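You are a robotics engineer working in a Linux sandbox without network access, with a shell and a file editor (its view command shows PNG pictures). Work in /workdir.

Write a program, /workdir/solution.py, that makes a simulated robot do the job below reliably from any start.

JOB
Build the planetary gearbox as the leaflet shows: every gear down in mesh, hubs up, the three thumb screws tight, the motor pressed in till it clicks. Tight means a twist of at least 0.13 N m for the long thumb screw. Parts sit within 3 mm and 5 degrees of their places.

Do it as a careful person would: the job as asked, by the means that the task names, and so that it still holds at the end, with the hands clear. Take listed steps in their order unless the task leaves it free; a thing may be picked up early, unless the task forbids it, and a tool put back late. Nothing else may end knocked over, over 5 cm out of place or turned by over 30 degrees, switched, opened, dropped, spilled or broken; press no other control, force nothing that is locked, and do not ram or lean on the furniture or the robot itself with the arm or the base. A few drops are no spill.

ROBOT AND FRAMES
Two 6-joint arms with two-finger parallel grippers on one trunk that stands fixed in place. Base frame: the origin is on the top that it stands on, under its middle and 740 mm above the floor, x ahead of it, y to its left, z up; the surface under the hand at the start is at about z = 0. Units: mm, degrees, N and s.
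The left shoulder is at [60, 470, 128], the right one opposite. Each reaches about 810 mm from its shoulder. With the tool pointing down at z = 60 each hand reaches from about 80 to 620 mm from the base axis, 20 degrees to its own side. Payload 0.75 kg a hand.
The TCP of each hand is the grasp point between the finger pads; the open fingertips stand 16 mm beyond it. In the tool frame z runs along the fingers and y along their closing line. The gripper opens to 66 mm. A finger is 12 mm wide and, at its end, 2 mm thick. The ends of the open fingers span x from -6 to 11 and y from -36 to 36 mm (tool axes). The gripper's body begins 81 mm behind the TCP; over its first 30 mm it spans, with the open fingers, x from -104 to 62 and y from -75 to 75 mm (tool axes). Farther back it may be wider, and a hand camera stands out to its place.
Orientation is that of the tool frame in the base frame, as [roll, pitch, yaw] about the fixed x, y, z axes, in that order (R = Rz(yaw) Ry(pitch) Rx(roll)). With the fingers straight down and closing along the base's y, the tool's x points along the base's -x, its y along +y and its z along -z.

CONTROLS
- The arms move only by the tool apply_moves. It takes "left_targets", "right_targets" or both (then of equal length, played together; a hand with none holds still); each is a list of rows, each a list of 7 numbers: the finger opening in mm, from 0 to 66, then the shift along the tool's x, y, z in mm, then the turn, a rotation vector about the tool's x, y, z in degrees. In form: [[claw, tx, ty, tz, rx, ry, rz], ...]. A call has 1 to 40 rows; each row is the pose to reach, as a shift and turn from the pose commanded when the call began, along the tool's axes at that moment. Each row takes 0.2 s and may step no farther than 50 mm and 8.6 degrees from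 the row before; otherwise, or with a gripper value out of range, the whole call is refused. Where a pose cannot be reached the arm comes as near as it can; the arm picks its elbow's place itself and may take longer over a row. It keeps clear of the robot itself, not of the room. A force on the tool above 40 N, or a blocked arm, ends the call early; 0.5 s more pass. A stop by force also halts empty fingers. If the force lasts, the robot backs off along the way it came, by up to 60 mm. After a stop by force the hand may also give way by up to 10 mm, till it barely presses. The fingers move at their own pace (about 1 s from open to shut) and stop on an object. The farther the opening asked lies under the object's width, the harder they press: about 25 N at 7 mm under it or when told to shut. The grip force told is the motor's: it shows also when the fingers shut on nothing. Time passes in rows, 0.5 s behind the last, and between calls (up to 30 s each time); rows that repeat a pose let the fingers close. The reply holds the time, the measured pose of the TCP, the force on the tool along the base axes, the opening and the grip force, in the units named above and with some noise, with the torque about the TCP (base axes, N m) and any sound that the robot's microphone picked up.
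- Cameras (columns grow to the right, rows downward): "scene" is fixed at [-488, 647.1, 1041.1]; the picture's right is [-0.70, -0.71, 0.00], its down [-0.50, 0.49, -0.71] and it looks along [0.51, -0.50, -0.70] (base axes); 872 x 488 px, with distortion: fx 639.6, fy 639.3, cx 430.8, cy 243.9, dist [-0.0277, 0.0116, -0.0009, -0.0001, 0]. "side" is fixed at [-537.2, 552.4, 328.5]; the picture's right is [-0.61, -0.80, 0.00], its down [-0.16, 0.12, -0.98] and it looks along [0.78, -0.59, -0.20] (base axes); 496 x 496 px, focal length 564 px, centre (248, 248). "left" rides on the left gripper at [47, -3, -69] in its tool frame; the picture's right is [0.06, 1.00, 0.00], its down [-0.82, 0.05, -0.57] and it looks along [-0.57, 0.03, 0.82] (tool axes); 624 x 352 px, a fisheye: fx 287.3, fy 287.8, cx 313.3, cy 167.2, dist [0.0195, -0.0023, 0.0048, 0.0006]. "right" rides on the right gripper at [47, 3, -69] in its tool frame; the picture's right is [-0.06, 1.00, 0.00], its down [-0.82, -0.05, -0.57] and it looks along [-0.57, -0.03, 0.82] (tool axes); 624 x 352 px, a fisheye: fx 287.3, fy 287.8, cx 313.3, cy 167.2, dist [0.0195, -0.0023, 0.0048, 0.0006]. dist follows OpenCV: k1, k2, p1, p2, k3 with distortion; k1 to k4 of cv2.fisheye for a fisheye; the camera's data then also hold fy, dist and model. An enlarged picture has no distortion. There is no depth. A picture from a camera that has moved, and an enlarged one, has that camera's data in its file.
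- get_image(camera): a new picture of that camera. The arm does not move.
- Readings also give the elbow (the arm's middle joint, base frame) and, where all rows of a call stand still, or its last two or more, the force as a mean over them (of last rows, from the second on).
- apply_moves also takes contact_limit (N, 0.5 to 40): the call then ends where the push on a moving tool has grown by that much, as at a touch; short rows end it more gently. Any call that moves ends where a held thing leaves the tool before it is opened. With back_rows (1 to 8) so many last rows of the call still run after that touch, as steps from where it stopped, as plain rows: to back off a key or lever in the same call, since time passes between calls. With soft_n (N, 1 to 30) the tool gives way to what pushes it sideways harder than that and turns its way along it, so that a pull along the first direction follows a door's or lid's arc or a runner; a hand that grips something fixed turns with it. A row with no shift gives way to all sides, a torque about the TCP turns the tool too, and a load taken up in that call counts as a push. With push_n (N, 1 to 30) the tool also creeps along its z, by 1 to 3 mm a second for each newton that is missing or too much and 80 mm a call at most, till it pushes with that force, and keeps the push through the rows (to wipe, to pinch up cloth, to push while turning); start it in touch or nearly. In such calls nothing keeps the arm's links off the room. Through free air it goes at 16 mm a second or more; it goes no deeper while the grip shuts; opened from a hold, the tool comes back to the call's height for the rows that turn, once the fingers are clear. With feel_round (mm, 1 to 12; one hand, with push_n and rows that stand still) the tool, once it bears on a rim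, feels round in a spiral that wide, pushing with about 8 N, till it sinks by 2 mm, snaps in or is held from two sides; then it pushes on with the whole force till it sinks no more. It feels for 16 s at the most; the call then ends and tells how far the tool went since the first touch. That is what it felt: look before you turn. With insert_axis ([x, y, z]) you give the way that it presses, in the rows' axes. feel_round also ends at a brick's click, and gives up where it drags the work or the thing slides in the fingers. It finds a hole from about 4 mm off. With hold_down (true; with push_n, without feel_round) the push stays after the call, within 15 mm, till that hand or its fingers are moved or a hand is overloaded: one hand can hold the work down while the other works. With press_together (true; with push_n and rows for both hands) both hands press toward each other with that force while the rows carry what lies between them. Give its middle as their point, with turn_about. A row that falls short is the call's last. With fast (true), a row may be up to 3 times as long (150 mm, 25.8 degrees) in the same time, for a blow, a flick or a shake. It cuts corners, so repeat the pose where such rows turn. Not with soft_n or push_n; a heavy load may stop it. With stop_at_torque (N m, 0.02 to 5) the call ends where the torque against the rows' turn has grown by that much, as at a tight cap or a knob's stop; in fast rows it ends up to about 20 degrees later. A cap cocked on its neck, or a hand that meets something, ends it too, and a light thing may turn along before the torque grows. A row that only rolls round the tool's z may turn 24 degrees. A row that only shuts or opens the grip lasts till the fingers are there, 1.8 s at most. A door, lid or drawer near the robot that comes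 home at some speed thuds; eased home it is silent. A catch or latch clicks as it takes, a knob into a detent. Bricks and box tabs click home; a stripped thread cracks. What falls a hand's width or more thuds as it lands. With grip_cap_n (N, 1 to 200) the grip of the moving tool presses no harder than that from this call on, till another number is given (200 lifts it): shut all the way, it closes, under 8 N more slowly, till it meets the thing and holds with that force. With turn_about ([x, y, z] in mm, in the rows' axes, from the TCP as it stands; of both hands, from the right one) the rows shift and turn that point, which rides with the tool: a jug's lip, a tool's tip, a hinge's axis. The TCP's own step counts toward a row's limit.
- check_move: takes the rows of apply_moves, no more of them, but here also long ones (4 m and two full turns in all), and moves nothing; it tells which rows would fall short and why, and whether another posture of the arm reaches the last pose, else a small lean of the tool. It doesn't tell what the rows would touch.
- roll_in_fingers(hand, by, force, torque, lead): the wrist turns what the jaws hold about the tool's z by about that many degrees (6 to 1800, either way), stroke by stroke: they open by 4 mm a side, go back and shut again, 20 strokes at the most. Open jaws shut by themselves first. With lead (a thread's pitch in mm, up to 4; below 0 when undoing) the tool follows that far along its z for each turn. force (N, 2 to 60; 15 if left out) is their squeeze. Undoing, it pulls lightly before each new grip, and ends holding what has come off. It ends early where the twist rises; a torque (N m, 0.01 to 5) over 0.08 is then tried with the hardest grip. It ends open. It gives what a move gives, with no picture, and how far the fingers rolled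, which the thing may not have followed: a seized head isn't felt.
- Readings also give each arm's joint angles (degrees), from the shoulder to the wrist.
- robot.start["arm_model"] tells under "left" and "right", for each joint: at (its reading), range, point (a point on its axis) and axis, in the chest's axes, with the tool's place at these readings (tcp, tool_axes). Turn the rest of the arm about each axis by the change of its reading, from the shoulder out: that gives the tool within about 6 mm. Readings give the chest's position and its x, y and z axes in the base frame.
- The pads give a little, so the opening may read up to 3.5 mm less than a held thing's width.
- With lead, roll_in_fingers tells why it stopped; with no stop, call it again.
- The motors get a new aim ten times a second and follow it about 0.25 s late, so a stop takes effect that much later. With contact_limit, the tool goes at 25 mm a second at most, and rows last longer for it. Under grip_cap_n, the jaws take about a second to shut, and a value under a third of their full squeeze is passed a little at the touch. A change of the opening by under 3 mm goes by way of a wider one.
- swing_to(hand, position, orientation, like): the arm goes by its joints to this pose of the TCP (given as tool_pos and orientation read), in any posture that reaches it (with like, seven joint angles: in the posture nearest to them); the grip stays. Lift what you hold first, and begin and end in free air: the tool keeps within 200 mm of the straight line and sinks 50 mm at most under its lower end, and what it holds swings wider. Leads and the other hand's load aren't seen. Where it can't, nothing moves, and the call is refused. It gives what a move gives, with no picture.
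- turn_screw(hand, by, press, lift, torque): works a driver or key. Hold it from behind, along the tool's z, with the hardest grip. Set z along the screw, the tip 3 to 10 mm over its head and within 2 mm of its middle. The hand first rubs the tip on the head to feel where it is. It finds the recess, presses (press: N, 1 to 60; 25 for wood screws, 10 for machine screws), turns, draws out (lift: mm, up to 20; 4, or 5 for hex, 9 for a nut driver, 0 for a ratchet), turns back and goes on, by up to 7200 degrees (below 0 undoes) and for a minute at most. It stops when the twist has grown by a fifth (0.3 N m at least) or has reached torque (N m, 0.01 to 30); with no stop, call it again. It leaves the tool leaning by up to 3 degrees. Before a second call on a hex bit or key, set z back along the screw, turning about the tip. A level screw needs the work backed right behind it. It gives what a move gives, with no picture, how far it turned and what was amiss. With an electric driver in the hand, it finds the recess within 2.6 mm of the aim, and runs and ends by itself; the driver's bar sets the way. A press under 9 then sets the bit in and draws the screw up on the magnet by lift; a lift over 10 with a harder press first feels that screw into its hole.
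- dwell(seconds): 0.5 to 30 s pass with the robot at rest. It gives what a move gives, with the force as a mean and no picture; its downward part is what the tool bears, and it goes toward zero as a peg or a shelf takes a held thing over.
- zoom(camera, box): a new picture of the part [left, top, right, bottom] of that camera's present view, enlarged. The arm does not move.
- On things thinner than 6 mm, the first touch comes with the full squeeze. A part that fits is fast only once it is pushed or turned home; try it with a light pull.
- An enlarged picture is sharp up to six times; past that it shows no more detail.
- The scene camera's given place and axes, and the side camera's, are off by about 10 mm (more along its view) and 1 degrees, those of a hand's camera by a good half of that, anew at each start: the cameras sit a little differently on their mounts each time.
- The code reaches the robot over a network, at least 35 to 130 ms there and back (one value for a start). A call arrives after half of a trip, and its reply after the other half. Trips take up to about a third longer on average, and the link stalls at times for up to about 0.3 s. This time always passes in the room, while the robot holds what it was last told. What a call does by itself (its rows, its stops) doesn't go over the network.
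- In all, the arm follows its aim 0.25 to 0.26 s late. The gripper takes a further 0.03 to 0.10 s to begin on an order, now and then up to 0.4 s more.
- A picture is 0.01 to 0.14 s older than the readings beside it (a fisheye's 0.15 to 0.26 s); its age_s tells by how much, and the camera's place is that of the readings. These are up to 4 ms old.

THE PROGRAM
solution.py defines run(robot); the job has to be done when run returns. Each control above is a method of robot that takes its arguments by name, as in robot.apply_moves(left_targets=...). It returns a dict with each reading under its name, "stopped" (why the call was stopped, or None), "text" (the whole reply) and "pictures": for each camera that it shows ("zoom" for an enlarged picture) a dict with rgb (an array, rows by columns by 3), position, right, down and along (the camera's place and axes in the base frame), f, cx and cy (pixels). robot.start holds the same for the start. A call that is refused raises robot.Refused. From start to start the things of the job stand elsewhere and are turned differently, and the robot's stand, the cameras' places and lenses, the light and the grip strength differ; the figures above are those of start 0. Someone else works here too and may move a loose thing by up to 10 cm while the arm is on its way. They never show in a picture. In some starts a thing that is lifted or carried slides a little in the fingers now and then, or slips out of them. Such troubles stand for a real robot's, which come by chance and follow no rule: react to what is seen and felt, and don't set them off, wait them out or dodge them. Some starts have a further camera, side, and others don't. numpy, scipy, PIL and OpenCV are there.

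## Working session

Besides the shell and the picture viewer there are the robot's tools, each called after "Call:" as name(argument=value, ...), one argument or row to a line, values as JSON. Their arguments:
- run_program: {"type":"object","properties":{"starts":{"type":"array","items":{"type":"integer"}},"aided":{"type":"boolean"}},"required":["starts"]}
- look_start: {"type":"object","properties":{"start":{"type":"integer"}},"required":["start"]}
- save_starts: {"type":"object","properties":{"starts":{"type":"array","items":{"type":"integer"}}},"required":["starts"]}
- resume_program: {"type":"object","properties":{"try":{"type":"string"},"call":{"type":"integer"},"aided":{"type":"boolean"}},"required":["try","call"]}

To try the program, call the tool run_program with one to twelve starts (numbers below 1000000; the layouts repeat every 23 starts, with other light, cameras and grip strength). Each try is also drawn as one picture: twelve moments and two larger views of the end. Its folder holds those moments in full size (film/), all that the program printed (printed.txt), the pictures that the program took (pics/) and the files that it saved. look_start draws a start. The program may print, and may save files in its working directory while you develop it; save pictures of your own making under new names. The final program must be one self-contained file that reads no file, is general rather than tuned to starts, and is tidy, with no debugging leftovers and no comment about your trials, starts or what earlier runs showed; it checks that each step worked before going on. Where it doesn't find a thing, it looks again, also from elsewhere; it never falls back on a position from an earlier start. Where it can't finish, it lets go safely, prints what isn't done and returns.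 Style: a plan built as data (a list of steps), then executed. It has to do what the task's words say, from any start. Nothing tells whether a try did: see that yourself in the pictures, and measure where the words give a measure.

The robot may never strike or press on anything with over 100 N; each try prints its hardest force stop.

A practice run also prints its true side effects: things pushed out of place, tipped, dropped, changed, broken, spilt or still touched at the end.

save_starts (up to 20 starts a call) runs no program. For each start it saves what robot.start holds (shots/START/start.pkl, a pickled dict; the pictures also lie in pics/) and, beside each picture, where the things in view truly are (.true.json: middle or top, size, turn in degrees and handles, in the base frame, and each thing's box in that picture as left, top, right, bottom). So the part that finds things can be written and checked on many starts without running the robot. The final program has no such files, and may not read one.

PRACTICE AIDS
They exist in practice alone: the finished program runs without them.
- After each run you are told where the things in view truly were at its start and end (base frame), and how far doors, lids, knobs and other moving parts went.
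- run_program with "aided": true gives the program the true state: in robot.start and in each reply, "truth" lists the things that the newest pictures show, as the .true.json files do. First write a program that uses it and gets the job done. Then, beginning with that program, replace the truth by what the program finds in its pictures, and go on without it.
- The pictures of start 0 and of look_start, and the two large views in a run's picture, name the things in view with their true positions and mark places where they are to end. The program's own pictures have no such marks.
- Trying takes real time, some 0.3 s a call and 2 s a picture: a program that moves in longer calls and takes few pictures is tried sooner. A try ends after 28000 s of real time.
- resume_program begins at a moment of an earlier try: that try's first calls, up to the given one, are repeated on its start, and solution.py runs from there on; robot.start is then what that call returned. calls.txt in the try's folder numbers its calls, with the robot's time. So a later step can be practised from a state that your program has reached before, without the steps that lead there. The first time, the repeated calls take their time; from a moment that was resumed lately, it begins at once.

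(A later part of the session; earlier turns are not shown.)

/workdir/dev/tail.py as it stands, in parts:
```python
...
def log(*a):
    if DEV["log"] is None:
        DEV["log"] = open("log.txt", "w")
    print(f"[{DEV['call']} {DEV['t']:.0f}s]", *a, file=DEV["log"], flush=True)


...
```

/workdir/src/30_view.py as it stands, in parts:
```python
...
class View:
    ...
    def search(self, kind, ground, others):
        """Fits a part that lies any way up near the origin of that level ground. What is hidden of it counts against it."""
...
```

```bash
cd /workdir && cat dev/lg.sh; bash dev/lg.sh 029_start114 240 256 | cut -c1-220; echo ------; bash dev/lg.sh 029_start117 306 320 | cut -c1-220; echo -----; bash dev/lg.sh 029_start112 570 580 | cut -c1-220
```

```text
#!/bin/bash
# lg.sh RUN from to [extra grep -v]
grep -v "fit ring\|fit stand\|check_move${4:+\\|$4}" /workdir/runs/$1/log.txt | awk -v a=$2 -v b=$3 '{n=substr($1,2)+0; if (n>=a && n<=b) print}' | cut -c1-${W:-170}
[240 427s]   choose_grip w 15 lean in part 0 take [  12.4  -136.41   19.47] facing 12 lean 0 put facing 19.955071154113636 cpu 91.9
[241 433s]   travel right to [  12.4  -136.41   48.19] yaw 12 miss [-1.5   0.58  1.  ]
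[242 433s]       fit planet gear: 0.40 n609 paint 0.9 d [0.79 0.23 1.37] [ 0.19  0.25 -0.08] chi 1.3 f1634 0.5s
[242 433s]   resight [  13.04 -135.94    9.92] yaw 12.2 tilt [-0.24  0.01]
[243 436s]   arrive   miss [0.01 0.27 0.1 ] turn [-0.13 -0.19  0.21] F [-0.18  0.55  2.28]
[244 436s]       fit planet gear: 0.36 n582 paint 0.9 d [ 0.21  0.18 -0.11] [ 0.09  0.18 -0.01] chi 0.4 f1636 0.5s
[244 436s]   resight [  13.21 -135.76    9.85] yaw 12.2 tilt [-0.2  0.1]
[245 439s]   arrive   miss [-0.23  0.67 -0.38] turn [0.1  0.04 0.12] F [-0.14  1.07  1.85]
[246 440s]   grip (3,) width 13.6 force 33.1 tips [  13.07 -135.13   20.45] F [0.17 0.59 5.14]
[248 442s]       fit planet gear: 0.33 n306 paint 0.9 d [-0.29  0.66 -0.22] [-0.09 -0.09 -0.1 ] chi 1.0 f1637 0.4s
[249 442s]       fit planet gear: 0.32 n307 paint 0.9 d [-0.28  0.66 -0.24] [-0.07 -0.09 -0.06] chi 0.3 f1637 0.6s
[250 442s]       fit planet gear: 0.33 n307 paint 0.9 d [-0.26  0.66 -0.26] [-0.05 -0.11 -0.07] chi 0.2 f1637 0.7s
[250 442s]   TROUBLE in inspect : the planet gear is not to be seen in the fingers
[252 449s]   travel right to [  93.67 -157.9    31.62] yaw -0 miss [-0.62 -0.14 -0.51]
[253 451s]   arrive   miss [ 0.81 -0.49  0.18] turn [ 0.14 -0.12 -0.07] F [-0.17  0.25  1.81]
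[254 453s]   arrive   miss [ 0.14 -0.45  0.59] turn [0.26 0.17 0.03] F [0.38 0.91 2.72]
[255 454s]   sink 5.6 tips [  93.64 -157.91   20.51] F [ 0.11 -1.27 12.67]
[256 456s]   grip (29,) width 28.8 force 0.0 tips [  93.74 -158.07   18.01] F [ 0.25 -0.04  5.63]
------
[306 537s]   arrive   miss [-0.3   0.44  1.36] turn [ 0.16 -0.13  0.18] F [0.35 0.83 2.53]
[307 537s]       fit planet gear: 0.41 n606 paint 1.0 d [ 0.29  0.15 -0.08] [ 0.17  0.02 -0.03] chi 0.4 f1636 0.4s
[307 537s]   resight [  74.11 -208.42    9.48] yaw 22.1 tilt [-0.26  0.27]
[308 540s]   arrive   miss [0.73 0.89 0.26] turn [ 0.17  0.05 -0.09] F [0.37 0.39 2.67]
[309 542s]   arrive   miss [ 0.12  0.19 -0.74] turn [-0.15  0.01 -0.2 ] F [0.29 0.58 2.69]
[310 544s]   arrive   miss [-0.06  0.38 -0.04] turn [0.17 0.04 0.1 ] F [0.59 0.73 2.47]
[311 545s]   grip (3,) width 13.6 force 21.8 tips [  73.89 -208.13   20.19] F [0.78 1.03 5.29]
[313 547s]       fit planet gear: 0.32 n326 paint 0.9 d [-0.25  0.35 -0.16] [-0.03  0.02 -0.04] chi 0.6 f1636 0.3s
[314 547s]       fit planet gear: 0.32 n325 paint 0.9 d [-0.22  0.33 -0.24] [ 0.02  0.02 -0.01] chi 0.2 f1636 0.5s
[315 547s]       fit planet gear: 0.33 n326 paint 0.9 d [-0.21  0.33 -0.23] [-0.03 -0.01  0.01] chi 0.1 f1636 0.7s
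[315 547s]   TROUBLE in inspect : the planet gear is not to be seen in the fingers
[317 553s]   travel right to [ 101.72 -180.81   31.72] yaw 0 miss [-1.77 -0.72 -0.09]
[318 555s]   arrive   miss [-0.39 -0.77 -0.16] turn [-0.18 -0.05 -0.13] F [0.23 0.81 2.59]
[319 557s]   arrive   miss [ 0.14 -0.43 -0.18] turn [-0.28 -0.14  0.07] F [0.33 0.7  2.36]
[320 559s]   sink 4.8 tips [ 101.72 -180.98   20.21] F [ 0.22 -0.47 10.93]
-----
[570 1051s]   arrive   miss [ 0.3  -0.03 -2.96] turn [-0.15 -0.12 -0.04] F [-0.13 -1.34  0.82]
[571 1053s]   arrive   miss [-0.57 -0.68  2.12] turn [-0.08 -0.18 -0.05] F [0.11 0.62 2.18]
[572 1055s]   arrive   miss [-0.2  -0.26 -1.02] turn [ 0.12 -0.09 -0.13] F [0.84 1.25 2.52]
[573 1058s]   arrive   miss [-0.21 -1.95 -0.31] turn [0.11 0.09 0.37] F [0.8  0.57 2.31]
[574 1060s]   arrive   miss [-0.46 -0.83 -0.97] turn [-0.12  0.1  -0.14] F [0.49 0.81 2.35]
[577 1063s]   TROUBLE in arrive : the right hand has met something
[578 1064s]   grip (23.3,) width 23.6 force 0.1 tips [195.43  -5.73 149.11] F [-1.79 -5.3  -2.48]
[580 1068s]   roll_to (0, 23.3) False q6 -0.6 axis [194.24  -6.3  175.39] F [0.5 2.4 1.7] T 0.0 w 23.6 g 0.1
[580 1068s]   recover False
```

```bash
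cd /workdir && cat src/30_view.py
```

```text
# ---------------------------------------------------------------- fitting models to a picture

@dataclass
class Fit:
    """A part's pose in the camera's frame, with what the picture tells about a small motion of the part."""
    T: np.ndarray
    information: np.ndarray
    score: float
    count: int

    def beats(self, least):
        return self.count >= 30 and self.score > least


class View:
    """One undistorted picture, with its edge and colour maps. With a cell, edge points count once in so many pixels."""

    def __init__(self, picture, cell=0.0):
        self.f, self.centre, self.cell = picture["f"], np.array([picture["cx"], picture["cy"]]), cell
        self.rgb = picture["rgb"].astype(np.float32)
        self.size = np.array(self.rgb.shape[1::-1])
        self.tensor = self._edge_tensor(self.rgb)
        self._coarse, self._colours = {}, {}

    @staticmethod
    def _edge_tensor(rgb, blur=0.9):
        """Gradients of brightness and colour, scaled so that a faint but clear edge has a strength near one."""
        smooth = cv2.GaussianBlur(rgb, (0, 0), blur)
        level = cv2.GaussianBlur(rgb.mean(2), (0, 0), 8) + 25
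        mix = np.float32([[0.33, 0.34, 0.33], [0.5, -0.5, 0], [0.25, 0.25, -0.5]])
        channels = smooth @ mix.T
        gx, gy = (cv2.Scharr(channels, -1, *d, scale=1 / 32) / level[..., None] for d in ((1, 0), (0, 1)))
        tensor = np.dstack([(gx * gx).sum(2), (gx * gy).sum(2), (gy * gy).sum(2)])
        grain = math.sqrt(np.median(tensor[::3, ::3, 0] + tensor[::3, ::3, 2]))
        return tensor / max(2.5 * grain, 0.012) ** 2

    @staticmethod
    def _across(tensor, nx, ny):
        """The strength of an edge across the direction (nx, ny), and the share of the gradient in it."""
        along = tensor[..., 0] * nx * nx + 2 * tensor[..., 1] * nx * ny + tensor[..., 2] * ny * ny
        along = np.maximum(along, 0)
        return np.sqrt(along), along / (tensor[..., 0] + tensor[..., 2] + 1e-9)

    def coarse(self, step):
        """For eight directions, how much of an edge lies near each pixel of the picture shrunk by the step."""
        if step not in self._coarse:
            small = cv2.resize(self.rgb, None, fx=1 / step, fy=1 / step, interpolation=cv2.INTER_AREA)
            tensor, maps = self._edge_tensor(small, 0.5), []
            for a in np.arange(8) * math.pi / 8:
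                strength, share = self._across(tensor, math.cos(a), math.sin(a))
                maps.append(cv2.GaussianBlur(strength / (strength + 2.5) * share ** 4, (0, 0), 0.8))
            self._coarse[step] = np.array(maps, np.float32)
        return self._coarse[step]

    def colour(self, name):
        """Where the picture shows that colour, from 0 to 1."""
        if name not in self._colours:
            hue, saturation, value = cv2.split(cv2.cvtColor(cv2.GaussianBlur(self.rgb, (0, 0), 1) / 255, cv2.COLOR_RGB2HSV))
            self._colours[name] = COLOURS[name](hue, saturation, value).astype(np.float32)
        return self._colours[name]

    def project(self, points):
        return points[..., :2] / np.maximum(points[..., 2:], 1.0) * self.f + self.centre

    def inside(self, pixels, border=3):
        return ((pixels > border) & (pixels < self.size - 1 - border)).all(-1)

    def ray(self, pixel):
        return np.r_[(np.asarray(pixel) - self.centre) / self.f, 1.0]

    def unhidden(self, shape, T, points, others, margin=0.5):
        """Which of the shape's points neither it nor the other things (shape, pose) hide."""
        clear = ~shape.hides(points, inv(T)[:3, 3], -0.12)
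        for other, place, *grown in others:
            back = inv(place)
            clear[clear] = ~other.hides(carry(back @ T, points[clear]), back[:3, 3], grown[0] if grown else margin)
        return clear

    def normals(self, T, points, tangents):
        """Pixels and unit normals of edge points, and how long a unit of their tangents appears."""
        inner = carry(T, points)
        pixels = self.project(inner)
        along = (self.project(inner + 0.1 * tangents @ T[:3, :3].T) - pixels) * inner[:, 2:] / (0.1 * self.f)
        length = norm(along, axis=1) + 1e-9
        return pixels, np.c_[-along[:, 1], along[:, 0]] / length[:, None], length

    def samples(self, shape, T, others, border=3):
        """The edge points of the shape that show in the picture: their indices, the points and the tangents."""
        points, tangents = shape.edges(inv(T)[:3, 3])
        pixels, _, length = self.normals(T, points, tangents)
        keep = np.flatnonzero(self.inside(pixels, border) & (length > 0.2) & (carry(T, points)[:, 2] > 20))
        keep = keep[self.unhidden(shape, T, points[keep], others)]
        if self.cell:
            keep = keep[np.unique(np.rint(pixels[keep] / self.cell) @ (1, 1e4), return_index=True)[1]]
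        return keep, points[keep], tangents[keep]

    def candidates(self, pixels, normals, reach):
        """The edges along each normal: their offsets in pixels and their weights."""
        steps = np.arange(-reach - 1, reach + 1.1, 0.7)
        spots = pixels[:, None] + steps[:, None] * normals[:, None]
        side = np.c_[normals[:, 1], -normals[:, 0]][:, None]
        tensor = sum(cv2.remap(self.tensor, (spots + k * side).astype(np.float32), None, cv2.INTER_LINEAR)
                     for k in (-1.2, 0, 1.2)) / 3
        strength, share = self._across(tensor, normals[:, :1], normals[:, 1:])
        before, here, after = strength[:, :-2], strength[:, 1:-1], strength[:, 2:]
        weight = ((here > before) & (here >= after)) * here ** 2 / (here ** 2 + 1.5) * share[:, 1:-1] ** 4
        weight *= 0.75 + 0.25 * here / (here + 6)
        offset = steps[1:-1] + 0.35 * (before - after) / np.minimum(before - 2 * here + after, -1e-9)
        best = np.argsort(-weight, axis=1)[:, :max(3, int(reach) // 2 + 1)]
        return np.take_along_axis(offset, best, 1).clip(-99, 99), np.take_along_axis(weight, best, 1)

    def slopes(self, T, points, normals):
        """How far each point moves along its normal (pixels) for a small motion of the part in its own frame."""
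        inner = carry(T, points)
        depth = inner[:, 2:]
        push = np.c_[normals, -(normals * inner[:, :2]).sum(1, keepdims=True) / depth] * self.f / depth @ T[:3, :3]
        return np.c_[push, np.cross(points, push)]

    def fit(self, shape, T, covariance, others=(), start=None, reaches=(9, 4, 3)):
        """Draws the model onto the edges. T and the covariance (of a motion in the part's frame) are the prior."""
        prior, stiffness = T, inv(covariance)
        T = T if start is None else start
        information, score, points = np.zeros((6, 6)), 0.0, ()
        for reach in reaches:
            _, points, tangents = self.samples(shape, T, others)
            if len(points) < 12:
                return Fit(T, np.zeros((6, 6)), 0.0, len(points))
            pixels, normals, _ = self.normals(T, points, tangents)
            offset, weight = self.candidates(pixels, normals, reach)
            J = self.slopes(T, points, normals)
            base = untwist(inv(prior) @ T)
            worth = min(1.0, 150 / len(points))
            moves = self._starts(J, covariance, reach) if reach > 4 else np.zeros((1, 6))
            for width in np.geomspace(max(reach / 4, 1.0), 0.8, 7):
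                miss = offset - (moves @ J.T)[..., None]
                near = weight * np.exp(-0.5 * (miss / width) ** 2)
                total = near.sum(2)
                trust = worth / (total + 0.15) / (1.2 * width) ** 2
                H = np.einsum("kn,ni,nj->kij", trust * total, J, J, optimize=True)
                pull = (trust * (near * miss).sum(2)) @ J - (base + moves) @ stiffness
                moves = moves + np.linalg.solve(H + stiffness, pull[..., None])[..., 0]
            scores = (weight * np.exp(-0.5 * (offset - (moves @ J.T)[..., None]) ** 2)).max(2).mean(1)
            cost = 0.5 * ((base + moves) @ stiffness * (base + moves)).sum(1)
            best = np.argmax(scores - 0.004 * cost)
            T, information, score = T @ twist(moves[best]), H[best], scores[best]
        return Fit(T, information, float(score), len(points))

    @staticmethod
    def _starts(J, covariance, reach, count=20):
        """First guesses, spread over the motions that the prior allows and that stay within the reach."""
        allowed = inv(inv(covariance) + J.T @ J / len(J) / (0.3 * reach) ** 2)
        draws = np.random.default_rng(0).standard_normal((count, 6)) @ np.linalg.cholesky((allowed + allowed.T) / 2).T
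        return np.vstack([np.zeros(6), draws, -draws])

    def slide(self, shape, guesses, reach, others=(), step=2, keep=3, colour=None):
        """Slides each guessed pose over the picture by up to the reach (pixels); gives the best matches."""
        r, maps, found = max(1, int(reach / step)), self.coarse(step), []
        if colour:
            maps = [*maps, cv2.resize(self.colour(colour), maps.shape[:0:-1], interpolation=cv2.INTER_AREA)]
        maps = np.pad(maps, ((0, 0), (2 * r + 2, 2 * r + 2), (2 * r + 2, 2 * r + 2)))

        def mean_at(layers, pixels):
            cells = (np.rint((pixels + 0.5) / step - 0.5).astype(int) + r + 2).clip(0, np.array(maps.shape[:0:-1]) - 2 * r - 1)
            return sum(maps[b, y:y + 2 * r + 1, x:x + 2 * r + 1] for b, (x, y) in zip(layers, cells)) / len(cells)

        for T in guesses:
            _, points, tangents = self.samples(shape, T, others, border=-reach)
            if len(points) < 12:
                continue
            thin = max(1, len(points) // 220)
            pixels, normals, _ = self.normals(T, points[::thin], tangents[::thin])
            total = mean_at(np.rint(np.arctan2(normals[:, 1], normals[:, 0]) * 8 / math.pi).astype(int) % 8, pixels)
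            if colour:
                total *= np.minimum(1.0, 0.2 + mean_at(itertools.repeat(8), self.project(carry(T, shape.paint))))
            middle = carry(T, points.mean(0))
            for _ in range(2):
                y, x = np.unravel_index(total.argmax(), total.shape)
                shift = np.r_[(np.array([x, y]) - r) * step * middle[2] / self.f, 0]
                found.append((float(total[y, x]), pose(p=shift) @ T))
                total[max(0, y - 3):y + 4, max(0, x - 3):x + 4] = 0
        return [T for _, T in sorted(found, key=lambda item: -item[0])[:keep]]

    def locate(self, shape, T, covariance, others=()):
        """Fits the model where the prior allows it to be, after a coarse search if that is a wide region."""
        middle = shape.points.mean(0)
        size = norm(shape.points - middle, axis=1).mean()
        seen = carry(T, middle)
        if seen[2] < 30:
            return Fit(T, np.zeros((6, 6)), 0.0, 0)
        pixels = size * self.f / seen[2]
        move = adjoint(pose(T[:3, :3]) @ pose(p=-middle))[:3]
        shifts, ray = move @ covariance @ move.T, seen / norm(seen)
        across = np.eye(3) - np.outer(ray, ray)
        reach = 3 * math.sqrt(np.linalg.eigvalsh(across @ shifts @ across)[-1]) * self.f / seen[2]
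        depth = min(0.2, 2.5 * math.sqrt(ray @ shifts @ ray) / norm(seen))
        spin = min(2.5 * math.sqrt(covariance[5, 5]), math.radians(shape.period) / 2)
        if max(reach, pixels * depth, pixels * spin) < 10:
            return self.fit(shape, T, covariance, others)
        step = int(np.clip(round(pixels / 45), 1, 4))
        grain = 3.0 * step / pixels
        spins = np.linspace(-spin, spin, 2 * round(spin / min(grain, math.radians(shape.period or 360) / 5)) + 1)
        scales = np.linspace(-depth, depth, 2 * round(depth / grain) + 1)
        guesses = [pose(p=seen * (scale - scales.mean())) @ T @ pose(turn([0, 0, a - spins.mean()]))
                   for a in spins for scale in scales]
        starts = self.slide(shape, guesses, min(max(reach, 3 * step), 220), others, step, keep=5)
        fits = [self.fit(shape, T, covariance, others, G, reaches=(12, 7, 4, 3)) for G in starts]
        return max(fits, key=lambda fit: fit.score, default=Fit(T, np.zeros((6, 6)), 0.0, 0))

    def painted_share(self, shape, T):
        """The share of the shape's marked spots at which the picture shows its colour."""
        if not shape.colour:
            return 1.0
        pixels = self.project(carry(T, shape.paint))
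        x, y = pixels[self.inside(pixels)].round().astype(int).T
        return float(self.colour(shape.colour)[y, x].mean()) if len(x) > 2 else 0.5

    def search(self, kind, ground, others):
        """Fits a part that lies any way up near the origin of that level ground. What is hidden of it counts against it."""
        shape, size, starts = kind.shape, kind.size, None
        about = shape.paint.mean(0) if shape.colour else kind.middle
        guesses = [ground @ shape.resting(R, about) for R in orientations(shape.period)]
        for pixels, keep in ((45, 10), (130, 1)):
            scale = min(1.0, pixels * guesses[0][2, 3] / (size * self.f))
            cx, cy = (self.centre + 0.5) * scale - 0.5
            view = View({"rgb": cv2.resize(self.rgb, None, fx=scale, fy=scale, interpolation=cv2.INTER_AREA),
                         "f": self.f * scale, "cx": cx, "cy": cy}, pixels / 30)
            starts = starts or view.slide(shape, guesses, pixels * min(1.0, 30 / size), (), 2, 70, shape.colour) or guesses[:1]
            fits = [view.fit(shape, T, spread(size / 8, 7, 7), others, reaches=(12, 7, 4, 3)) for T in starts]
            for fit in fits:
                shown = fit.count / max(1, fit.count, len(view.samples(shape, fit.T, (), -999)[0]))
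                grounded = abs(shape.span(inv(ground) @ fit.T)[0]) < 18
                fit.score *= grounded * shown * min(1.0, 0.6 + view.painted_share(shape, fit.T))
            fits = sorted(fits, key=lambda fit: -fit.score)[:keep]
            starts = [fit.T for fit in fits]
        return fits[0]


class Plan(View):
    """A picture laid flat at some height, one pixel a millimetre, without the things that are known, each given by its points."""

    SIDE, PAD = 520, 62

    def __init__(self, view, camera, level, known):
        free = np.ones(view.rgb.shape[:2], np.float32)
        for points in known:
            corners = cv2.convexHull(view.project(carry(inv(camera), points)).clip(-9999, 9999).astype(np.int32))
            cv2.fillConvexPoly(free, corners, 0)
            cv2.polylines(free, [corners], True, 0, 5)
        self.corner = camera[:2, 3] + camera[:2, 2] * (level - camera[2, 3]) / camera[2, 2] - self.SIDE / 2
        lens = np.array([[view.f, 0, view.centre[0]], [0, view.f, view.centre[1]], [0, 0, 1]])
        H = lens @ inv(camera)[:3] @ np.array([[1, 0, self.corner[0]], [0, 1, self.corner[1]], [0, 0, level], [0, 0, 1]])
        size = (self.SIDE, self.SIDE)
        self.shown = cv2.warpPerspective(free, H, size, flags=cv2.WARP_INVERSE_MAP)
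        rgb = cv2.warpPerspective(cv2.GaussianBlur(view.rgb, (0, 0), 0.7), H, size,
                                  flags=cv2.INTER_LINEAR | cv2.WARP_INVERSE_MAP, borderMode=cv2.BORDER_REFLECT)
        super().__init__({"rgb": rgb, "f": 1, "cx": 0, "cy": 0})

    def peaks(self, scores, most, apart):
        """The best scores with their pixels."""
        for _ in range(most):
            y, x = np.unravel_index(scores.argmax(), scores.shape)
            yield float(scores[y, x]), x, y
            cv2.circle(scores, (int(x), int(y)), int(apart), 0, -1)

    def spot(self, outline, most):
        """Where that outline may lie: a list of (score, x, y, yaw)."""
        side, pad = self.SIDE, self.PAD
        widen = np.ones((3, 3) if norm(outline.points, axis=1).max() > 20 else (1, 1))
        maps = np.pad([cv2.dilate(m, widen) * self.shown for m in self.coarse(1)], ((0, 0), (pad, pad), (pad, pad)))

        def mean_at(layers, points):
            return sum(m[y:y + side, x:x + side] for m, (x, y) in zip(layers, np.rint(points[:, :2]).astype(int) + pad)) / len(points)

        yaws, scores = np.arange(0, max(outline.period, 1), 6), []
        for yaw in yaws:
            tangents = carry(flat(yaw=yaw), outline.tangents)
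            bins = np.rint(np.arctan2(tangents[:, 0], -tangents[:, 1]) * 8 / math.pi).astype(int) % 8
            scores.append(mean_at((maps[b] for b in bins), carry(flat(yaw=yaw), outline.points)))
        best = np.max(scores, axis=0)
        if outline.colour:
            best *= mean_at(itertools.repeat(np.pad(self.colour(outline.colour) * self.shown, pad)), outline.paint)
        return [(score, *(self.corner + (x, y)), float(yaws[np.argmax([s[y, x] for s in scores])]))
                for score, x, y in self.peaks(best, most, 16)]

    def heaps(self, colour, size, most):
        """Where something of that size and colour may lie: a list of (score, x, y). Without a colour, edges that cross count."""
        if colour:
            scores = np.subtract(*(cv2.GaussianBlur(self.colour(colour) * self.shown, (0, 0), k * size) for k in (0.7, 1.7)))
        else:
            maps = np.array([cv2.GaussianBlur(m * self.shown, (0, 0), 0.7 * size) for m in self.coarse(1)])
            scores = np.sort(maps, axis=0)[:5].sum(0)
        return [(score, *(self.corner + (x, y))) for score, x, y in self.peaks(scores, most, 1.5 * size)]
```

```bash
cd /workdir && python3 - <<'E'
import glob,re,collections
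import numpy as np
d=collections.defaultdict(list)
for f in sorted(glob.glob('runs/02[4-9]_*/log.txt')):
    for l in open(f):
        m=re.search(r'fit ([a-z ]+): ([\d.]+) n(\d+)(?: paint ([\d.]+))?.*chi ([\d.]+)',l)
        if m: d[m[1]].append((float(m[2]),int(m[3]),float(m[4] or -1),float(m[5]),f.split('/')[1],l.split()[0]))
for k,v in d.items():
    s=np.array([x[0] for x in v])
    print(k,len(v),'hist', np.histogram(s,[0,.15,.2,.25,.28,.3,.33,.36,.4,.5,.6,1.01])[0])
for k in d:
    print(k,[x for x in d[k] if .25<=x[0]<.345 and x[3]<2][:14])
E
```

```text
fingers 188 hist [  0   0   0   0   0   0   0   0   0   2 186]
stand 2275 hist [  56    1    1    3    0    8   32   88   27  210 1849]
ring gear 3340 hist [ 353    5    6    4    5   12    6    7  103  335 2504]
sun gear 417 hist [ 16   1   0   0   0   1   7   9  88 213  82]
lid 1387 hist [114 186  32   1   0   3   3   4 111 396 537]
motor 3055 hist [339 686 502 379 222 204 142  82 101 118 280]
thumb screw 2176 hist [239 223 102  29  25  82  71 104 402 690 209]
blue carrier 1014 hist [ 14  12  16   2   0   2   1   3 103 357 504]
green carrier 1181 hist [196   9   0   2   1   1   5   6 153 403 405]
bearing 371 hist [ 10  10   4   4   0   1   1   3  54  47 237]
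planet gear 1944 hist [ 23   5   3   0   0  18  48  82 644 917 204]
fingers []
stand [(0.33, 172, 1.0, 0.7, '028_start110', '[515'), (0.3, 166, 1.0, 0.9, '028_start110', '[521'), (0.32, 167, 1.0, 1.4, '028_start110', '[525'), (0.27, 180, 1.0, 0.7, '028_start110', '[583'), (0.27, 174, 1.0, 1.0, '028_start110', '[598'), (0.27, 190, 1.0, 1.2, '028_start110', '[602'), (0.34, 141, 1.0, 1.4, '028_start110', '[627'), (0.34, 141, 1.0, 0.5, '028_start110', '[738'), (0.34, 146, 1.0, 0.5, '028_start110', '[834'), (0.34, 146, 1.0, 0.4, '028_start110', '[908'), (0.34, 148, 1.0, 0.4, '028_start110', '[931'), (0.34, 145, 1.0, 0.7, '028_start110', '[1008'), (0.34, 146, 1.0, 0.6, '028_start110', '[1128'), (0.34, 147, 1.0, 0.5, '028_start110', '[1308')]
ring gear [(0.3, 487, 0.6, 1.7, '028_start110', '[500'), (0.28, 489, 1.0, 1.1, '028_start110', '[515'), (0.27, 461, 1.0, 1.7, '028_start110', '[521'), (0.28, 495, 1.0, 1.2, '028_start110', '[525'), (0.34, 405, 1.0, 0.6, '028_start110', '[550'), (0.31, 414, 0.8, 0.7, '028_start110', '[583'), (0.3, 390, 0.9, 1.2, '028_start110', '[598'), (0.31, 464, 0.8, 0.7, '028_start110', '[602'), (0.27, 30, 0.5, 0.5, '028_start110', '[619'), (0.33, 29, 0.5, 0.5, '028_start110', '[738'), (0.3, 29, 0.5, 0.2, '028_start110', '[1020'), (0.27, 27, 0.5, 0.2, '028_start110', '[1032'), (0.32, 32, 0.5, 0.4, '028_start110', '[1333'), (0.34, 52, 0.1, 0.4, '029_start114', '[625')]
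sun gear [(0.34, 572, 0.9, 0.8, '027_start2', '[24'), (0.32, 537, 1.0, 0.6, '027_start5', '[32'), (0.34, 462, 0.7, 1.0, '028_start101', '[396')]
lid []
motor [(0.33, 465, 1.0, 0.3, '024_start20', '[25'), (0.33, 465, 1.0, 0.7, '024_start20', '[51'), (0.32, 381, 1.0, 1.3, '024_start21', '[629'), (0.32, 453, 1.0, 1.3, '024_start21', '[630'), (0.26, 341, 1.0, 1.9, '024_start21', '[642'), (0.32, 381, 1.0, 0.9, '024_start21', '[645'), (0.32, 459, 1.0, 1.1, '024_start21', '[646'), (0.3, 297, 1.0, 0.7, '024_start21', '[653'), (0.32, 411, 1.0, 1.2, '024_start21', '[656'), (0.31, 381, 1.0, 0.9, '024_start22', '[652'), (0.33, 461, 1.0, 1.8, '024_start22', '[659'), (0.32, 381, 1.0, 0.8, '024_start22', '[672'), (0.33, 465, 1.0, 1.6, '024_start22', '[679'), (0.31, 465, 1.0, 1.4, '024_start24', '[25')]
thumb screw [(0.3, 171, 1.0, 1.3, '024_start20', '[36'), (0.3, 197, 1.0, 1.4, '024_start20', '[55'), (0.31, 165, 1.0, 1.8, '024_start20', '[60'), (0.3, 178, 1.0, 0.6, '024_start20', '[61'), (0.34, 174, 1.0, 0.4, '024_start20', '[408'), (0.34, 174, 1.0, 0.4, '024_start20', '[436'), (0.31, 175, 1.0, 0.8, '024_start20', '[464'), (0.29, 174, 1.0, 1.5, '024_start21', '[33'), (0.29, 166, 1.0, 0.3, '024_start21', '[56'), (0.27, 170, 1.0, 1.5, '024_start22', '[33'), (0.31, 164, 1.0, 0.9, '024_start22', '[56'), (0.3, 170, 1.0, 1.4, '024_start23', '[34'), (0.32, 164, 1.0, 1.5, '024_start23', '[60'), (0.29, 169, 1.0, 0.9, '024_start24', '[35')]
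blue carrier [(0.32, 524, 0.8, 0.6, '029_start114', '[146')]
green carrier [(0.34, 355, 1.0, 1.5, '028_start110', '[304')]
bearing [(0.33, 375, 1.0, 0.4, '027_start3', '[233'), (0.26, 430, 1.0, 0.9, '028_start108', '[48'), (0.27, 430, 1.0, 1.0, '028_start108', '[68'), (0.3, 430, 1.0, 1.9, '028_start108', '[77'), (0.25, 430, 1.0, 1.1, '028_start108', '[78'), (0.26, 430, 1.0, 1.1, '029_start120', '[49')]
planet gear [(0.31, 655, 1.0, 1.0, '024_start20', '[59'), (0.32, 325, 1.0, 0.4, '024_start20', '[172'), (0.33, 325, 1.0, 0.1, '024_start20', '[173'), (0.33, 326, 1.0, 0.1, '024_start20', '[174'), (0.34, 316, 1.0, 0.3, '024_start20', '[277'), (0.34, 312, 1.0, 0.7, '024_start20', '[322'), (0.33, 305, 1.0, 1.3, '024_start24', '[172'), (0.34, 305, 1.0, 0.4, '024_start24', '[173'), (0.34, 321, 1.0, 0.6, '024_start24', '[196'), (0.33, 311, 1.0, 0.6, '024_start24', '[265'), (0.32, 311, 1.0, 0.2, '024_start24', '[266'), (0.33, 311, 1.0, 0.1, '024_start24', '[267'), (0.34, 299, 1.0, 0.5, '024_start24', '[293'), (0.33, 314, 1.0, 0.6, '024_start24', '[317')]
```

```bash
cd /workdir && cat src/20_models.py
```

```text
# ---------------------------------------------------------------- the parts (origin at the foot, z up)

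THIRDS = (0, 120, 240)
LEGS = [polar(48, a) for a in THIRDS]
PINS = [polar(24, a + 60) for a in THIRDS]
DOWN = pose(np.diag([-1.0, 1.0, -1.0]))
TIP, WRIST = np.array([2.5, 0.0, 16.0]), np.array([0.0, 0.0, -200.0])
BITE = 3.5          # how far the fingertips reach past the point that they hold
BOARD = 9.0         # the height of the boards that the parts lie on


def hue_band(middle, half, least_saturation):
    return lambda hue, saturation, value: ((np.abs(wrap(hue - middle)) < half) & (saturation > least_saturation)
                                           & (value > 0.05))


COLOURS = {"blue": hue_band(218, 22, 0.45), "green": hue_band(130, 35, 0.33), "orange": hue_band(24, 11, 0.55),
           "yellow": hue_band(51, 14, 0.38), "red": hue_band(2, 13, 0.5),
           "dark": lambda hue, saturation, value: (value < 0.42) & (saturation < 0.4)}


def tips_at(x, y, z, yaw=0.0, lean=0.0):
    """The tool's pose with the fingers down and their tips at that point; a lean turns the camera's view downward."""
    return flat(x, y, z, yaw) @ pose(turn([0, math.radians(lean), 0])) @ DOWN @ pose(p=-TIP)


def turned(degrees, points):
    return [tuple(carry(flat(yaw=degrees), [x, y, 0])[:2]) for x, y in points]


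def square(half, cut=0.0):
    corner = [(half, half - cut), (half - cut, half)] if cut else [(half, half)]
    return [p for a in range(0, 360, 90) for p in turned(a, corner)]


def stand_shape():
    s = Shape(2.0, 360)
    for side in (-1, 1):
        s.line([side * 64.9, -65, 12.55], [side * 64.9, 65, 12.55])
        s.line([-60, side * 69.85, 12.55], [60, side * 69.85, 12.55])
    s.prism([(x, y) for x in (-64.9, 64.9) for y in (-69.85, 69.85)], 0, 12.55)
    s.circle(56.75, 34.75)
    s.tube(56.75, 31, 34.75, bore=7.9, sides=False)
    s.spacing = 1.2
    for r, z in ((18.73, 40), (18.73, 34.75), (14.15, 39.7), (14.15, 36.65), (7.93, 36.65)):
        s.circle(r, z)
    s.tube(18.73, 34.75, 39.2, bore=14.15, sides=False)
    s.spacing = 0.8
    for at in LEGS:
        s.circle(5.3, 34.75, at)
    return s


def bearing_shape():
    s = Shape(1.0)
    for r, z in ((14, 7.54), (13.46, 8), (11.92, 8), (8.01, 8), (6.47, 8), (5.93, 7.54), (14, 0.5)):
        s.circle(r, z)
    s.tube(14, 0, 7.54, bore=5.93)
    return s


def add_teeth(s):
    """The twelve teeth at the foot of a gear."""
    s.tube(9.6, 0.5, 8.53, sides=False)
    s.painted(8.6, 8.6)
    s.painted(7, 0)
    tooth = [[r, side * w, z] for r, w in ((9, 1.56), (11.83, 1.38), (13.6, 0.44)) for side in (-1, 1) for z in (1.85, 6.83)]
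    for a in range(0, 360, 30):
        ridge = carry(flat(yaw=a), [[9.7, -0.8, 8.53], [13.2, 0, 8.53], [9.7, 0.8, 8.53]])
        for start, end in zip(ridge, [*ridge[1:], carry(flat(yaw=30), ridge[0])]):
            s.line(start, end)
        s.circle(9.6, 0.5, arc=(a + 9, a + 21))
        s.solid(np.vstack([carry(flat(yaw=a), tooth), ridge]), lambda p: norm(p[:2]) > 10 and p[2] < 7.9)


def carrier_shape(top, colour):
    s = Shape(1.2, 120, colour)
    for z in (top, top - 5.4):
        s.circle(28.89, z)
    s.painted(18, top - 2.7)
    s.tube(28.89, top - 5.4, top, sides=False)
    s.spacing = 0.6
    for at, height in [(at, 15.4) for at in PINS] + [((0, 0), 8.4)]:
        s.circle(2.1, top + height, at)
        s.circle(3.0, top + height - 1.38, at)
        s.tube(3.0, top, top + height - 1.38, at=at)
    return s


def blue_shape():
    s = carrier_shape(32.6, "blue")
    for r, z in ((4.95, 0), (5.9, 0.9), (8.2, 26.2)):
        s.circle(r, z)
    s.tube(5.9, 0.9, 27.2)
    return s


def green_shape():
    s = carrier_shape(24.6, "green")
    s.tube(7.5, 8.53, 19.2)
    s.circle(3.2, 0)
    add_teeth(s)
    return s


def ring_shape():
    s = Shape(1.3, 120, "orange")
    s.tube(42.49, 19.6, 28, bore=36, sides=False)
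    s.painted(40.4, 28, n=24)
    for a, at in zip(THIRDS, LEGS):
        s.circle(42.49, 28, arc=(a + 8, a + 112))
        s.circle(42.49, 19.6, arc=(a + 8, a + 112))
        s.circle(7.93, 28, at, arc=(a - 135, a + 135))
        s.circle(6.01, 28, at)
        s.circle(5.18, 27.33, at)
        s.circle(7.93, 3.2, at)
        s.tube(7.93, 3.2, 27, at=at)
    for a in range(5, 360, 10):
        s.circle(38.25, 28, arc=(a - 2, a + 2))
    return s


def gear_shape(height, mouth, bore, colour):
    s = Shape(0.6, 30, colour)
    for r, z in ((7.5, height - 0.5), (7.5, 8.53), (mouth, height), (bore, height + 0.9 * (bore - mouth) - 0.2)):
        s.circle(r, z)
    s.tube(7.5, 8.53, height - 0.5, bore=bore)
    s.painted(5.8, height)
    s.circle(3.2, 0)
    add_teeth(s)
    return s


def lid_shape():
    s = Shape(1.5, 360)
    edge = [p for a in THIRDS for p in turned(a, [(53, -6.83), (56.15, -2.95), (56.15, 2.95), (53, 6.83), polar(37.1, 60)])]
    s.outline(edge, 34.57)
    s.outline(edge, 27.22)
    s.prism(edge, 27.22, 34.57)
    for half, z in ((24.36, 45), (22.5, 45), (21.3, 43.77), (24.36, 34.57), (21.3, 34.57)):
        s.outline(square(half), z)
    for a in range(0, 360, 90):
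        s.prism(turned(a, [(x, y) for x in (21.3, 24.36) for y in (-24.36, 24.36)]), 34.57, 43.77)
    s.spacing = 1.0
    s.circle(11.39, 34.57)
    for at in LEGS:
        s.circle(3.28, 34.57, at)
        s.circle(8, 3, at)
        s.tube(8, 3, 27.22, at=at)
    return s


def screw_shape():
    s = Shape(0.6, 360 / 28, "dark")
    a = np.arange(112) * math.pi / 56
    r, rate = 8.76 + 0.27 * np.cos(28 * a), -0.27 * 28 * np.sin(28 * a)
    tangents = np.c_[rate * np.cos(a) - r * np.sin(a), rate * np.sin(a) + r * np.cos(a), 0 * a]
    for z in (107, 95):
        s.add(np.c_[r * np.cos(a), r * np.sin(a), 0 * a + z], tangents / norm(tangents, axis=1, keepdims=True))
    s.tube(8.5, 95, 107, sides=False)
    s.posts.append((0, 0, 9.0, 96, 106))
    s.painted(8.6, 101, n=24)
    s.tube(3.0, 0.6, 90)
    s.spacing = 0.2
    s.circle(3.0, 0.6)
    s.spacing = 1.2
    return s


def motor_shape():
    s = Shape(1.2, 90, "dark")
    for z in (39.6, 31.75, 8.1, 0):
        s.outline(square(21, 4.4), z)
    for half, cut, z0, z1 in ((21, 4.4, 0, 8.1), (20.8, 5.5, 8.1, 31.75), (21, 4.4, 31.75, 39.6)):
        s.solid([[*corner, z] for corner in square(half, cut) for z in (z0, z1)], lambda p: z0 + 0.1 < p[2] < z1 - 0.1)
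    s.paint = np.array([[*corner, z] for corner in square(20.9, 7) for z in (12, 20, 28)])
    s.spacing = 0.7
    s.circle(4.38, 39.6)
    for at in square(15.5):
        s.circle(2.7, 39.6, at)
    for r, z0, z1 in ((11, -2, 0), (2.5, -22.5, -2)):
        s.circle(r, z0)
        s.tube(r, z0, z1, sides=r < 5)
    return s


@functools.lru_cache(maxsize=64)
def finger_shape(opening):
    """The two fingers, in the tool's frame."""
    s = Shape(1.2)
    for side in (-1, 1):
        def spot(x, y, z, slope=(0, 0), back=0):
            return [x + slope[0] * back, side * (opening / 2 + y + slope[1] * back), z - back]
        near, outer, far, notch = (8.33, 0.05, 16.2), (8.33, 1.77, 16.2), (-1.49, -0.08, 15.9), (2.02, 1.88, -1.34)
        s.line(spot(*near), spot(*far))
        for corner, slope, back in ((outer, (0.198, 0.444), 35), (far, (-0.364, 0.102), 45),
                                    (notch, (0.184, 0.108), 12), (notch, (-0.36, 0.1), 20)):
            s.line(spot(*corner), spot(*corner, slope, back))
        rails = ((near, (0.198, 0.102)), (outer, (0.198, 0.444)), (far, (-0.364, 0.102)), ((-1.49, 1.7, 15.9), (-0.364, 0.444)))
        s.block([spot(*corner, slope, back) for corner, slope in rails for back in (0, 75)])
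    return s


def body_shape():
    """The gripper behind its fingers, in the tool's frame and a little too large: rail, camera, bracket and wrist."""
    s = Shape(10.0)
    for box in ((-40, 32, 80, -100, -66), (30, 66, 16, -100, -70), (-116, -40, 28, -140, -85), (-45, 45, 45, -245, -100)):
        s.box(*box)
    return s


BODY = body_shape()


@functools.lru_cache
def holder_shape(radius, foot, top):
    s = Shape(2.0)
    s.circle(radius, foot)
    s.circle(radius, top)
    s.tube(radius, foot, top)
    return s


def top_view(circles=(), corners=(), colour=None, paint=0.0):
    """The outline by which a part is first spotted from above."""
    s = Shape(2.0, 90 if corners else 0, colour)
    for r in circles:
        s.circle(r, 0)
    if corners:
        s.outline(corners, 0)
    if colour:
        s.painted(paint, 0)
    return s


@dataclass
class Hold:
    """A way to hold a part: across its axis, or across a wall or a leg that stands away from it."""
    width: float
    z: float                    # of the fingertips over the foot, when they point down
    away: float = 0.0
    angles: range = range(0, 360, 15)
    sides: tuple = (0,)

    @property
    def wide(self):
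        """The opening with which the fingers come and go."""
        return min(66.0, self.width + 14)

    def grips(self, lean):
        """The tool's poses in the part's frame."""
        return [tips_at(*polar(self.away, a), self.z + BITE, a + side, lean) @ flat(z=BITE)
                for a in self.angles for side in self.sides]


@dataclass(eq=False)
class Kind:
    """What is known of a kind of part."""
    name: str
    count: int
    shape: Shape
    outline: Shape
    level: float                # of the outline, over the foot
    radius: float
    height: float
    sure: float                 # the least score of a fit by which it counts as found
    holds: tuple = ()           # the usual one first
    leans: tuple = (0, 10, -10, 20)     # of a hand that can put it into its seat, the usual one first
    below: float = 0.0          # how far it reaches under its origin
    rests: float = 8.0          # the usual height of its origin over the table
    holder: tuple = ()          # the radius, foot and top of the tube or peg that keeps it upright
    lies: float = 0.0           # its tilt where it lies without that

    @property
    def middle(self):
        return np.array([0, 0, (self.height - self.below) / 2])

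    @property
    def size(self):
        return norm(self.shape.points - self.middle, axis=1).max()

    @property
    def draw(self):
        """How far it must be lifted to come off its holder."""
        return self.holder[2] + self.below if self.holder else 0.0


TEETH = Hold(27.2, 1.0)
LEG = Hold(16, 10, 48, range(0, 360, 120), (0, 180))
BLUE_PIN, GREEN_PIN = (Hold(6, top + 6, 24, range(60, 360, 120), tuple(range(0, 360, 30))) for top in (32.6, 24.6))
WIDE_LEANS = (0, 10, -10, 20, 30, 40, 50, 60)

STAND = Kind("stand", 1, stand_shape(), top_view((56.75, 18.7)), 34.75, 95, 40, 0.35, rests=0)
BEARING = Kind("bearing", 1, bearing_shape(), top_view((13.8, 12, 8, 6.2)), 8, 14, 8, 0.4, (Hold(28, 4.4),))
BLUE = Kind("blue carrier", 1, blue_shape(), top_view((28.9,), colour="blue", paint=15), 32.6, 29, 48, 0.48,
            (Hold(57.8, 25), BLUE_PIN), WIDE_LEANS, holder=(12, 0, 26), lies=48)
GREEN = Kind("green carrier", 1, green_shape(), top_view((28.9,), colour="green", paint=15), 24.6, 29, 40, 0.48,
             (Hold(57.8, 19.6), GREEN_PIN), holder=(3, 0, 8), lies=50)
RING = Kind("ring gear", 2, ring_shape(), top_view((42.5,), colour="orange", paint=40), 28, 56, 28, 0.48,
            (Hold(8.5, 20.5, 38.3, range(60, 360, 120), (-90, 90)), LEG))
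PLANET = Kind("planet gear", 6, gear_shape(17.5, 3.6, 3.2, "yellow"), top_view((7.45, 3.15), colour="yellow", paint=5.5),
              17.5, 13.6, 17.5, 0.38, (Hold(15, 10.8), TEETH))
SUN = Kind("sun gear", 1, gear_shape(30.3, 4.18, 2.71, "red"), top_view((7.45, 4), colour="red", paint=5.5),
           30.3, 13.6, 30.3, 0.38, (Hold(15, 20), TEETH))
LID = Kind("lid", 1, lid_shape(), top_view((11.4,), square(23.5)), 45, 56, 45, 0.45,
           (Hold(48.7, 36.5, angles=range(0, 360, 90)), LEG))
SCREW = Kind("thumb screw", 3, screw_shape(), top_view((8.8,)), 107, 9, 107, 0.4,
             (Hold(17.8, 93.8), Hold(6, 62)), (-25, 50, 60, 70), rests=9, holder=(7.3, 0, 45), lies=86)
MOTOR = Kind("motor", 1, motor_shape(), top_view((4.4,), square(21, 4.4)), 39.6, 27, 39.6, 0.5,
             (Hold(42, 27, angles=range(0, 360, 90)),), WIDE_LEANS, below=22.5, rests=35, holder=(15, -26, 0), lies=90)
LOOSE = (BLUE, GREEN, RING, PLANET, SUN, LID, MOTOR, SCREW, BEARING)
```

```bash
cd /workdir && bash dev/lg.sh 024_start21 622 665 | cut -c1-150; bash dev/lg.sh 024_start20 400 412
```

```text
[624 1126s]   travel right to [ 281.99 -149.78  110.8 ] yaw -8 miss [ 0.05 -0.47  1.27]
[625 1126s]       fit motor: 0.25 n369 paint 1.0 d [ 3.88 -4.37  1.63] [-2.27 -0.08  0.73] chi 6.5 f921 0.1s
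[626 1126s]       fit motor: 0.33 n369 paint 1.0 d [ 6.66 -5.19 -3.71] [-1.98 -0.45  0.79] chi 4.3 f921 0.3s
[626 1126s]   TROUBLE in resight : the motor is no longer where it was
[626 1126s]   recover False
[627 1131s]   travel right to [ 241.99 -149.78  195.  ] yaw 0 miss [-0.01 -0.67 -0.91]
[628 1131s]       fit motor: 0.32 n381 paint 1.0 d [ 0.2   3.34 11.66] [-0.5   0.17 -1.25] chi 2.3 f503 0.3s
[629 1131s]       fit motor: 0.32 n381 paint 1.0 d [-0.37  0.83  1.35] [0.86 0.25 0.14] chi 1.3 f1505 0.2s
[629 1131s]       fit motor: 0.31 n453 paint 1.0 d [-5.89 -0.95 13.28] [  0.47   0.54 -12.93] chi 2.9 f503 0.3s
[630 1131s]       fit motor: 0.32 n453 paint 1.0 d [ 0.13  0.38 -0.24] [ 0.89 -0.15  0.19] chi 1.3 f1476 0.2s
[630 1131s]       fit motor: 0.19 n423 paint 1.0 d [  9.86   1.21 -11.45] [-0.51  0.41 -2.48] chi 2.4 f503 0.2s
[631 1135s]   travel right to [ 170. -150.  195.] yaw 0 miss [-0.16 -0.83  1.09]
[632 1135s]       fit motor: 0.40 n419 paint 1.0 d [ 0.49  9.9  14.67] [ 0.9   0.19 -1.5 ] chi 3.2 f503 0.3s
[633 1135s]       fit motor: 0.42 n465 paint 1.0 d [-0.15 -0.75 -0.22] [-0.69  0.41 -0.3 ] chi 1.2 f1449 0.2s
[636 1140s]   travel right to [ 281.77 -149.88  111.05] yaw -8 miss [ 0.19 -0.33  0.41]
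[637 1140s]       fit motor: 0.23 n379 paint 1.0 d [-0.17 -4.64  1.04] [-2.33 -0.04  0.56] chi 5.7 f914 0.1s
[638 1140s]       fit motor: 0.35 n334 paint 1.0 d [15.91 -5.27 -4.01] [-2.04 -0.19  0.54] chi 4.9 f915 0.3s
[638 1140s]   resight [ 288.94 -135.59   45.33] yaw 82.8 tilt [-1.77  0.47]
[639 1144s]   arrive   miss [-0.15  2.    0.87] turn [ 0.3  -0.3   0.24] F [-0.29  0.36  3.4 ]
[640 1146s]   arrive   miss [-0.08  0.4   0.5 ] turn [0.25 0.02 0.04] F [-0.57  0.27  2.95]
[641 1146s]       fit motor: 0.13 n369 paint 1.0 d [ 1.89 -0.68 -0.08] [-0.17 -0.01  1.12] chi 1.9 f800 0.1s
[642 1146s]       fit motor: 0.26 n341 paint 1.0 d [-9.78 -6.25 -0.56] [ 0.43 -0.2   1.08] chi 1.9 f800 0.3s
[642 1146s]   TROUBLE in resight : the motor is no longer where it was
[642 1146s]   recover False
[643 1151s]   travel right to [ 241.77 -149.88  195.  ] yaw 0 miss [-1.   -1.18 -1.7 ]
[644 1151s]       fit motor: 0.34 n381 paint 1.0 d [-2.69  8.77 19.5 ] [-0.84 -0.19  0.36] chi 4.3 f503 0.3s
[645 1151s]       fit motor: 0.32 n381 paint 1.0 d [ 0.12 -0.18  0.55] [-0.57  0.2  -0.27] chi 0.9 f1437 0.2s
[645 1151s]       fit motor: 0.33 n461 paint 1.0 d [-6.69 -1.12 19.52] [  1.02  -0.9  -11.63] chi 4.1 f503 0.3s
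[646 1151s]       fit motor: 0.32 n459 paint 1.0 d [0.31 0.27 0.38] [ 0.38 -0.64  0.19] chi 1.1 f1431 0.2s
[646 1151s]       fit motor: 0.21 n453 paint 1.0 d [ 2.64  1.13 -3.75] [-0.54 -0.09 47.41] chi 1.2 f503 0.3s
[647 1156s]   travel right to [ 170. -150.  195.] yaw 0 miss [ 0.09 -1.06 -1.42]
[648 1156s]       fit motor: 0.35 n390 paint 1.0 d [ 1.13 12.31 18.08] [-0.32  0.56 -0.66] chi 3.7 f503 0.3s
[649 1156s]       fit motor: 0.39 n465 paint 1.0 d [-0.44 -1.08 -0.77] [-1.04  0.63 -0.85] chi 1.7 f1400 0.2s
[649 1156s]       fit motor: 0.28 n349 paint 1.0 d [ -1.96  -7.83 -13.17] [-0.05  0.03 -0.78] chi 2.9 f503 0.3s
[650 1156s]       fit motor: 0.31 n421 paint 1.0 d [ -1.18 -12.13 -18.78] [ 0.54  1.09 -0.9 ] chi 4.2 f1620 0.2s
[650 1156s]       fit motor: 0.24 n435 paint 1.0 d [  6.7    1.37 -11.23] [ 0.32  0.2  -5.5 ] chi 2.2 f503 0.3s
[651 1162s]   travel right to [ 270. -230.  195.] yaw 0 miss [ 0.34 -2.17 -1.72]
[652 1162s]       fit motor: 0.22 n374 paint 1.0 d [  4.56   2.36 -14.02] [-0.2  -0.53 -5.42] chi 3.3 f503 0.3s
[652 1162s]       fit motor: 0.31 n304 paint 1.0 d [1.22 3.56 1.75] [ -0.54  -1.89 -12.4 ] chi 3.5 f503 0.2s
[653 1162s]       fit motor: 0.30 n297 paint 1.0 d [0.19 0.59 0.66] [-0.05 -0.42  0.29] chi 0.7 f1365 0.2s
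[653 1162s]       fit motor: 0.18 n329 paint 1.0 d [ 8.91  3.43 -4.36] [ -0.26   0.37 -35.12] chi 3.3 f503 0.3s
[654 1167s]   travel right to [270. -60. 195.] yaw 0 miss [-0.21 -2.06 -1.36]
[655 1167s]       fit motor: 0.32 n410 paint 1.0 d [-1.93 -1.88 -2.02] [-2.77  0.47 -0.16] chi 4.2 f503 0.3s
[656 1167s]       fit motor: 0.32 n411 paint 1.0 d [ 0.11 -0.9  -0.87] [-0.8  -0.01  0.21] chi 1.2 f1557 0.2s
[656 1167s]       fit motor: 0.19 n465 paint 1.0 d [ 3.53 -1.11 -2.3 ] [0.22 0.09 0.2 ] chi 1.1 f503 0.3s
[656 1167s]       fit motor: 0.32 n299 paint 1.0 d [ -6.53 -19.31 -19.05] [ 0.55  2.04 -1.9 ] chi 4.8 f503 0.2s
[657 1167s]       fit motor: 0.27 n364 paint 1.0 d [-1.17 -0.4   0.22] [-0.22  1.92 -1.37] chi 2.7 f1587 0.2s
[658 1173s]   travel right to [ 110. -100.  195.] yaw 0 miss [ 0.28 -1.52  0.11]
[659 1173s]       fit motor: 0.23 n390 paint 1.0 d [1.8  0.91 1.56] [ 0.48 -0.02 -2.75] chi 1.4 f503 0.3s
[659 1173s]       fit motor: 0.21 n429 paint 1.0 d [ 6.13 -0.19  5.48] [-0.02  0.06  0.99] chi 3.5 f503 0.3s
[659 1173s]       fit motor: 0.27 n393 paint 1.0 d [-1.43  2.57  8.31] [ 1.19 -0.12  0.  ] chi 2.9 f503 0.3s
[660 1173s]       fit motor: 0.25 n387 paint 1.0 d [4.97 5.3  7.04] [ 2.08  0.39 -0.01] chi 3.9 f1473 0.2s
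[661 1180s]   travel right to [ 190. -310.  195.] yaw 0 miss [-0.28 -0.08 -0.11]
[662 1180s]       fit motor: 0.65 n366 paint 1.0 d [-0.08  0.06 -4.82] [ 0.1  -0.2   0.82] chi 1.0 f503 0.4s
[663 1180s]       fit motor: 0.73 n394 paint 1.0 d [-0.08  0.29  0.33] [0.26 0.27 0.05] chi 0.5 f1594 0.2s
[400 617s]   sink 9.6 tips [195.89  -1.49 202.37] F [0.26 1.29 1.94]
[400 617s]   offset thumb screw [ 0.2  -0.81 78.37] tilt 0.2 turn 0.2
[401 620s]   sink 31.4 tips [195.47  -1.34 171.44] F [-0.15  0.85  2.13]
[401 620s]   offset thumb screw [-0.06 -0.47 47.44] tilt 0.2 turn 0.2
[402 624s]   sink 25.4 tips [195.49  -0.86 145.61] F [0.09 0.85 2.07]
[402 624s]   offset thumb screw [ 0.16  0.03 21.61] tilt 0.3 turn 0.2
[403 626s]   sink 24.1 tips [196.11  -1.36 123.4 ] F [-1.18 -0.9   7.04]
[403 626s]   offset thumb screw [ 1.06 -0.43 -0.6 ] tilt 0.5 turn -0.1
[404 626s]       fit thumb screw: 0.45 n113 paint 1.0 d [-0.2   0.3   0.08] [ 0.33  0.27 -0.01] chi 1.1 f715 0.0s
[404 626s]   inspect width 16.2 tips in part [ 0.38 -0.22 93.44] [-43.89  -0.29 -99.77] yaw 45.2 tilt [18.4  18.42]
[405 626s]       fit lid: 0.49 n606 paint 1.0 d [0.2  0.05 0.01] [0.02 0.02 0.05] chi 0.4 f375 0.2s
[405 626s]   offset thumb screw [ 1.   -0.05 -0.51] tilt 0.2 turn -0.2
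[406 628s]   grip (23.8,) width 24.2 force 0.0 tips [194.51  -1.01 121.71] F [-0.25 -0.27  3.48]
[408 630s]       fit thumb screw: 0.34 n174 paint 1.0 d [-0.34 -0.23  0.03] [-0.1   0.05 -0.3 ] chi 0.4 f754 0.2s
[408 630s]   offset thumb screw [ 1.03 -0.29 -0.48] tilt 0.3 turn -0.5
[408 630s]   sits True
[409 630s]       fit lid: 0.48 n649 paint 1.0 d [-0.01 -0.16  0.23] [ 0.03 -0.01  0.01] chi 0.7 f378 0.1s
[409 630s] ===== 15 thumb screw 2 through the lid real 1451
[412 637s]   travel right to [  74.18 -346.94  140.  ] yaw -46 miss [ 0.58 -0.11 -0.03]
```

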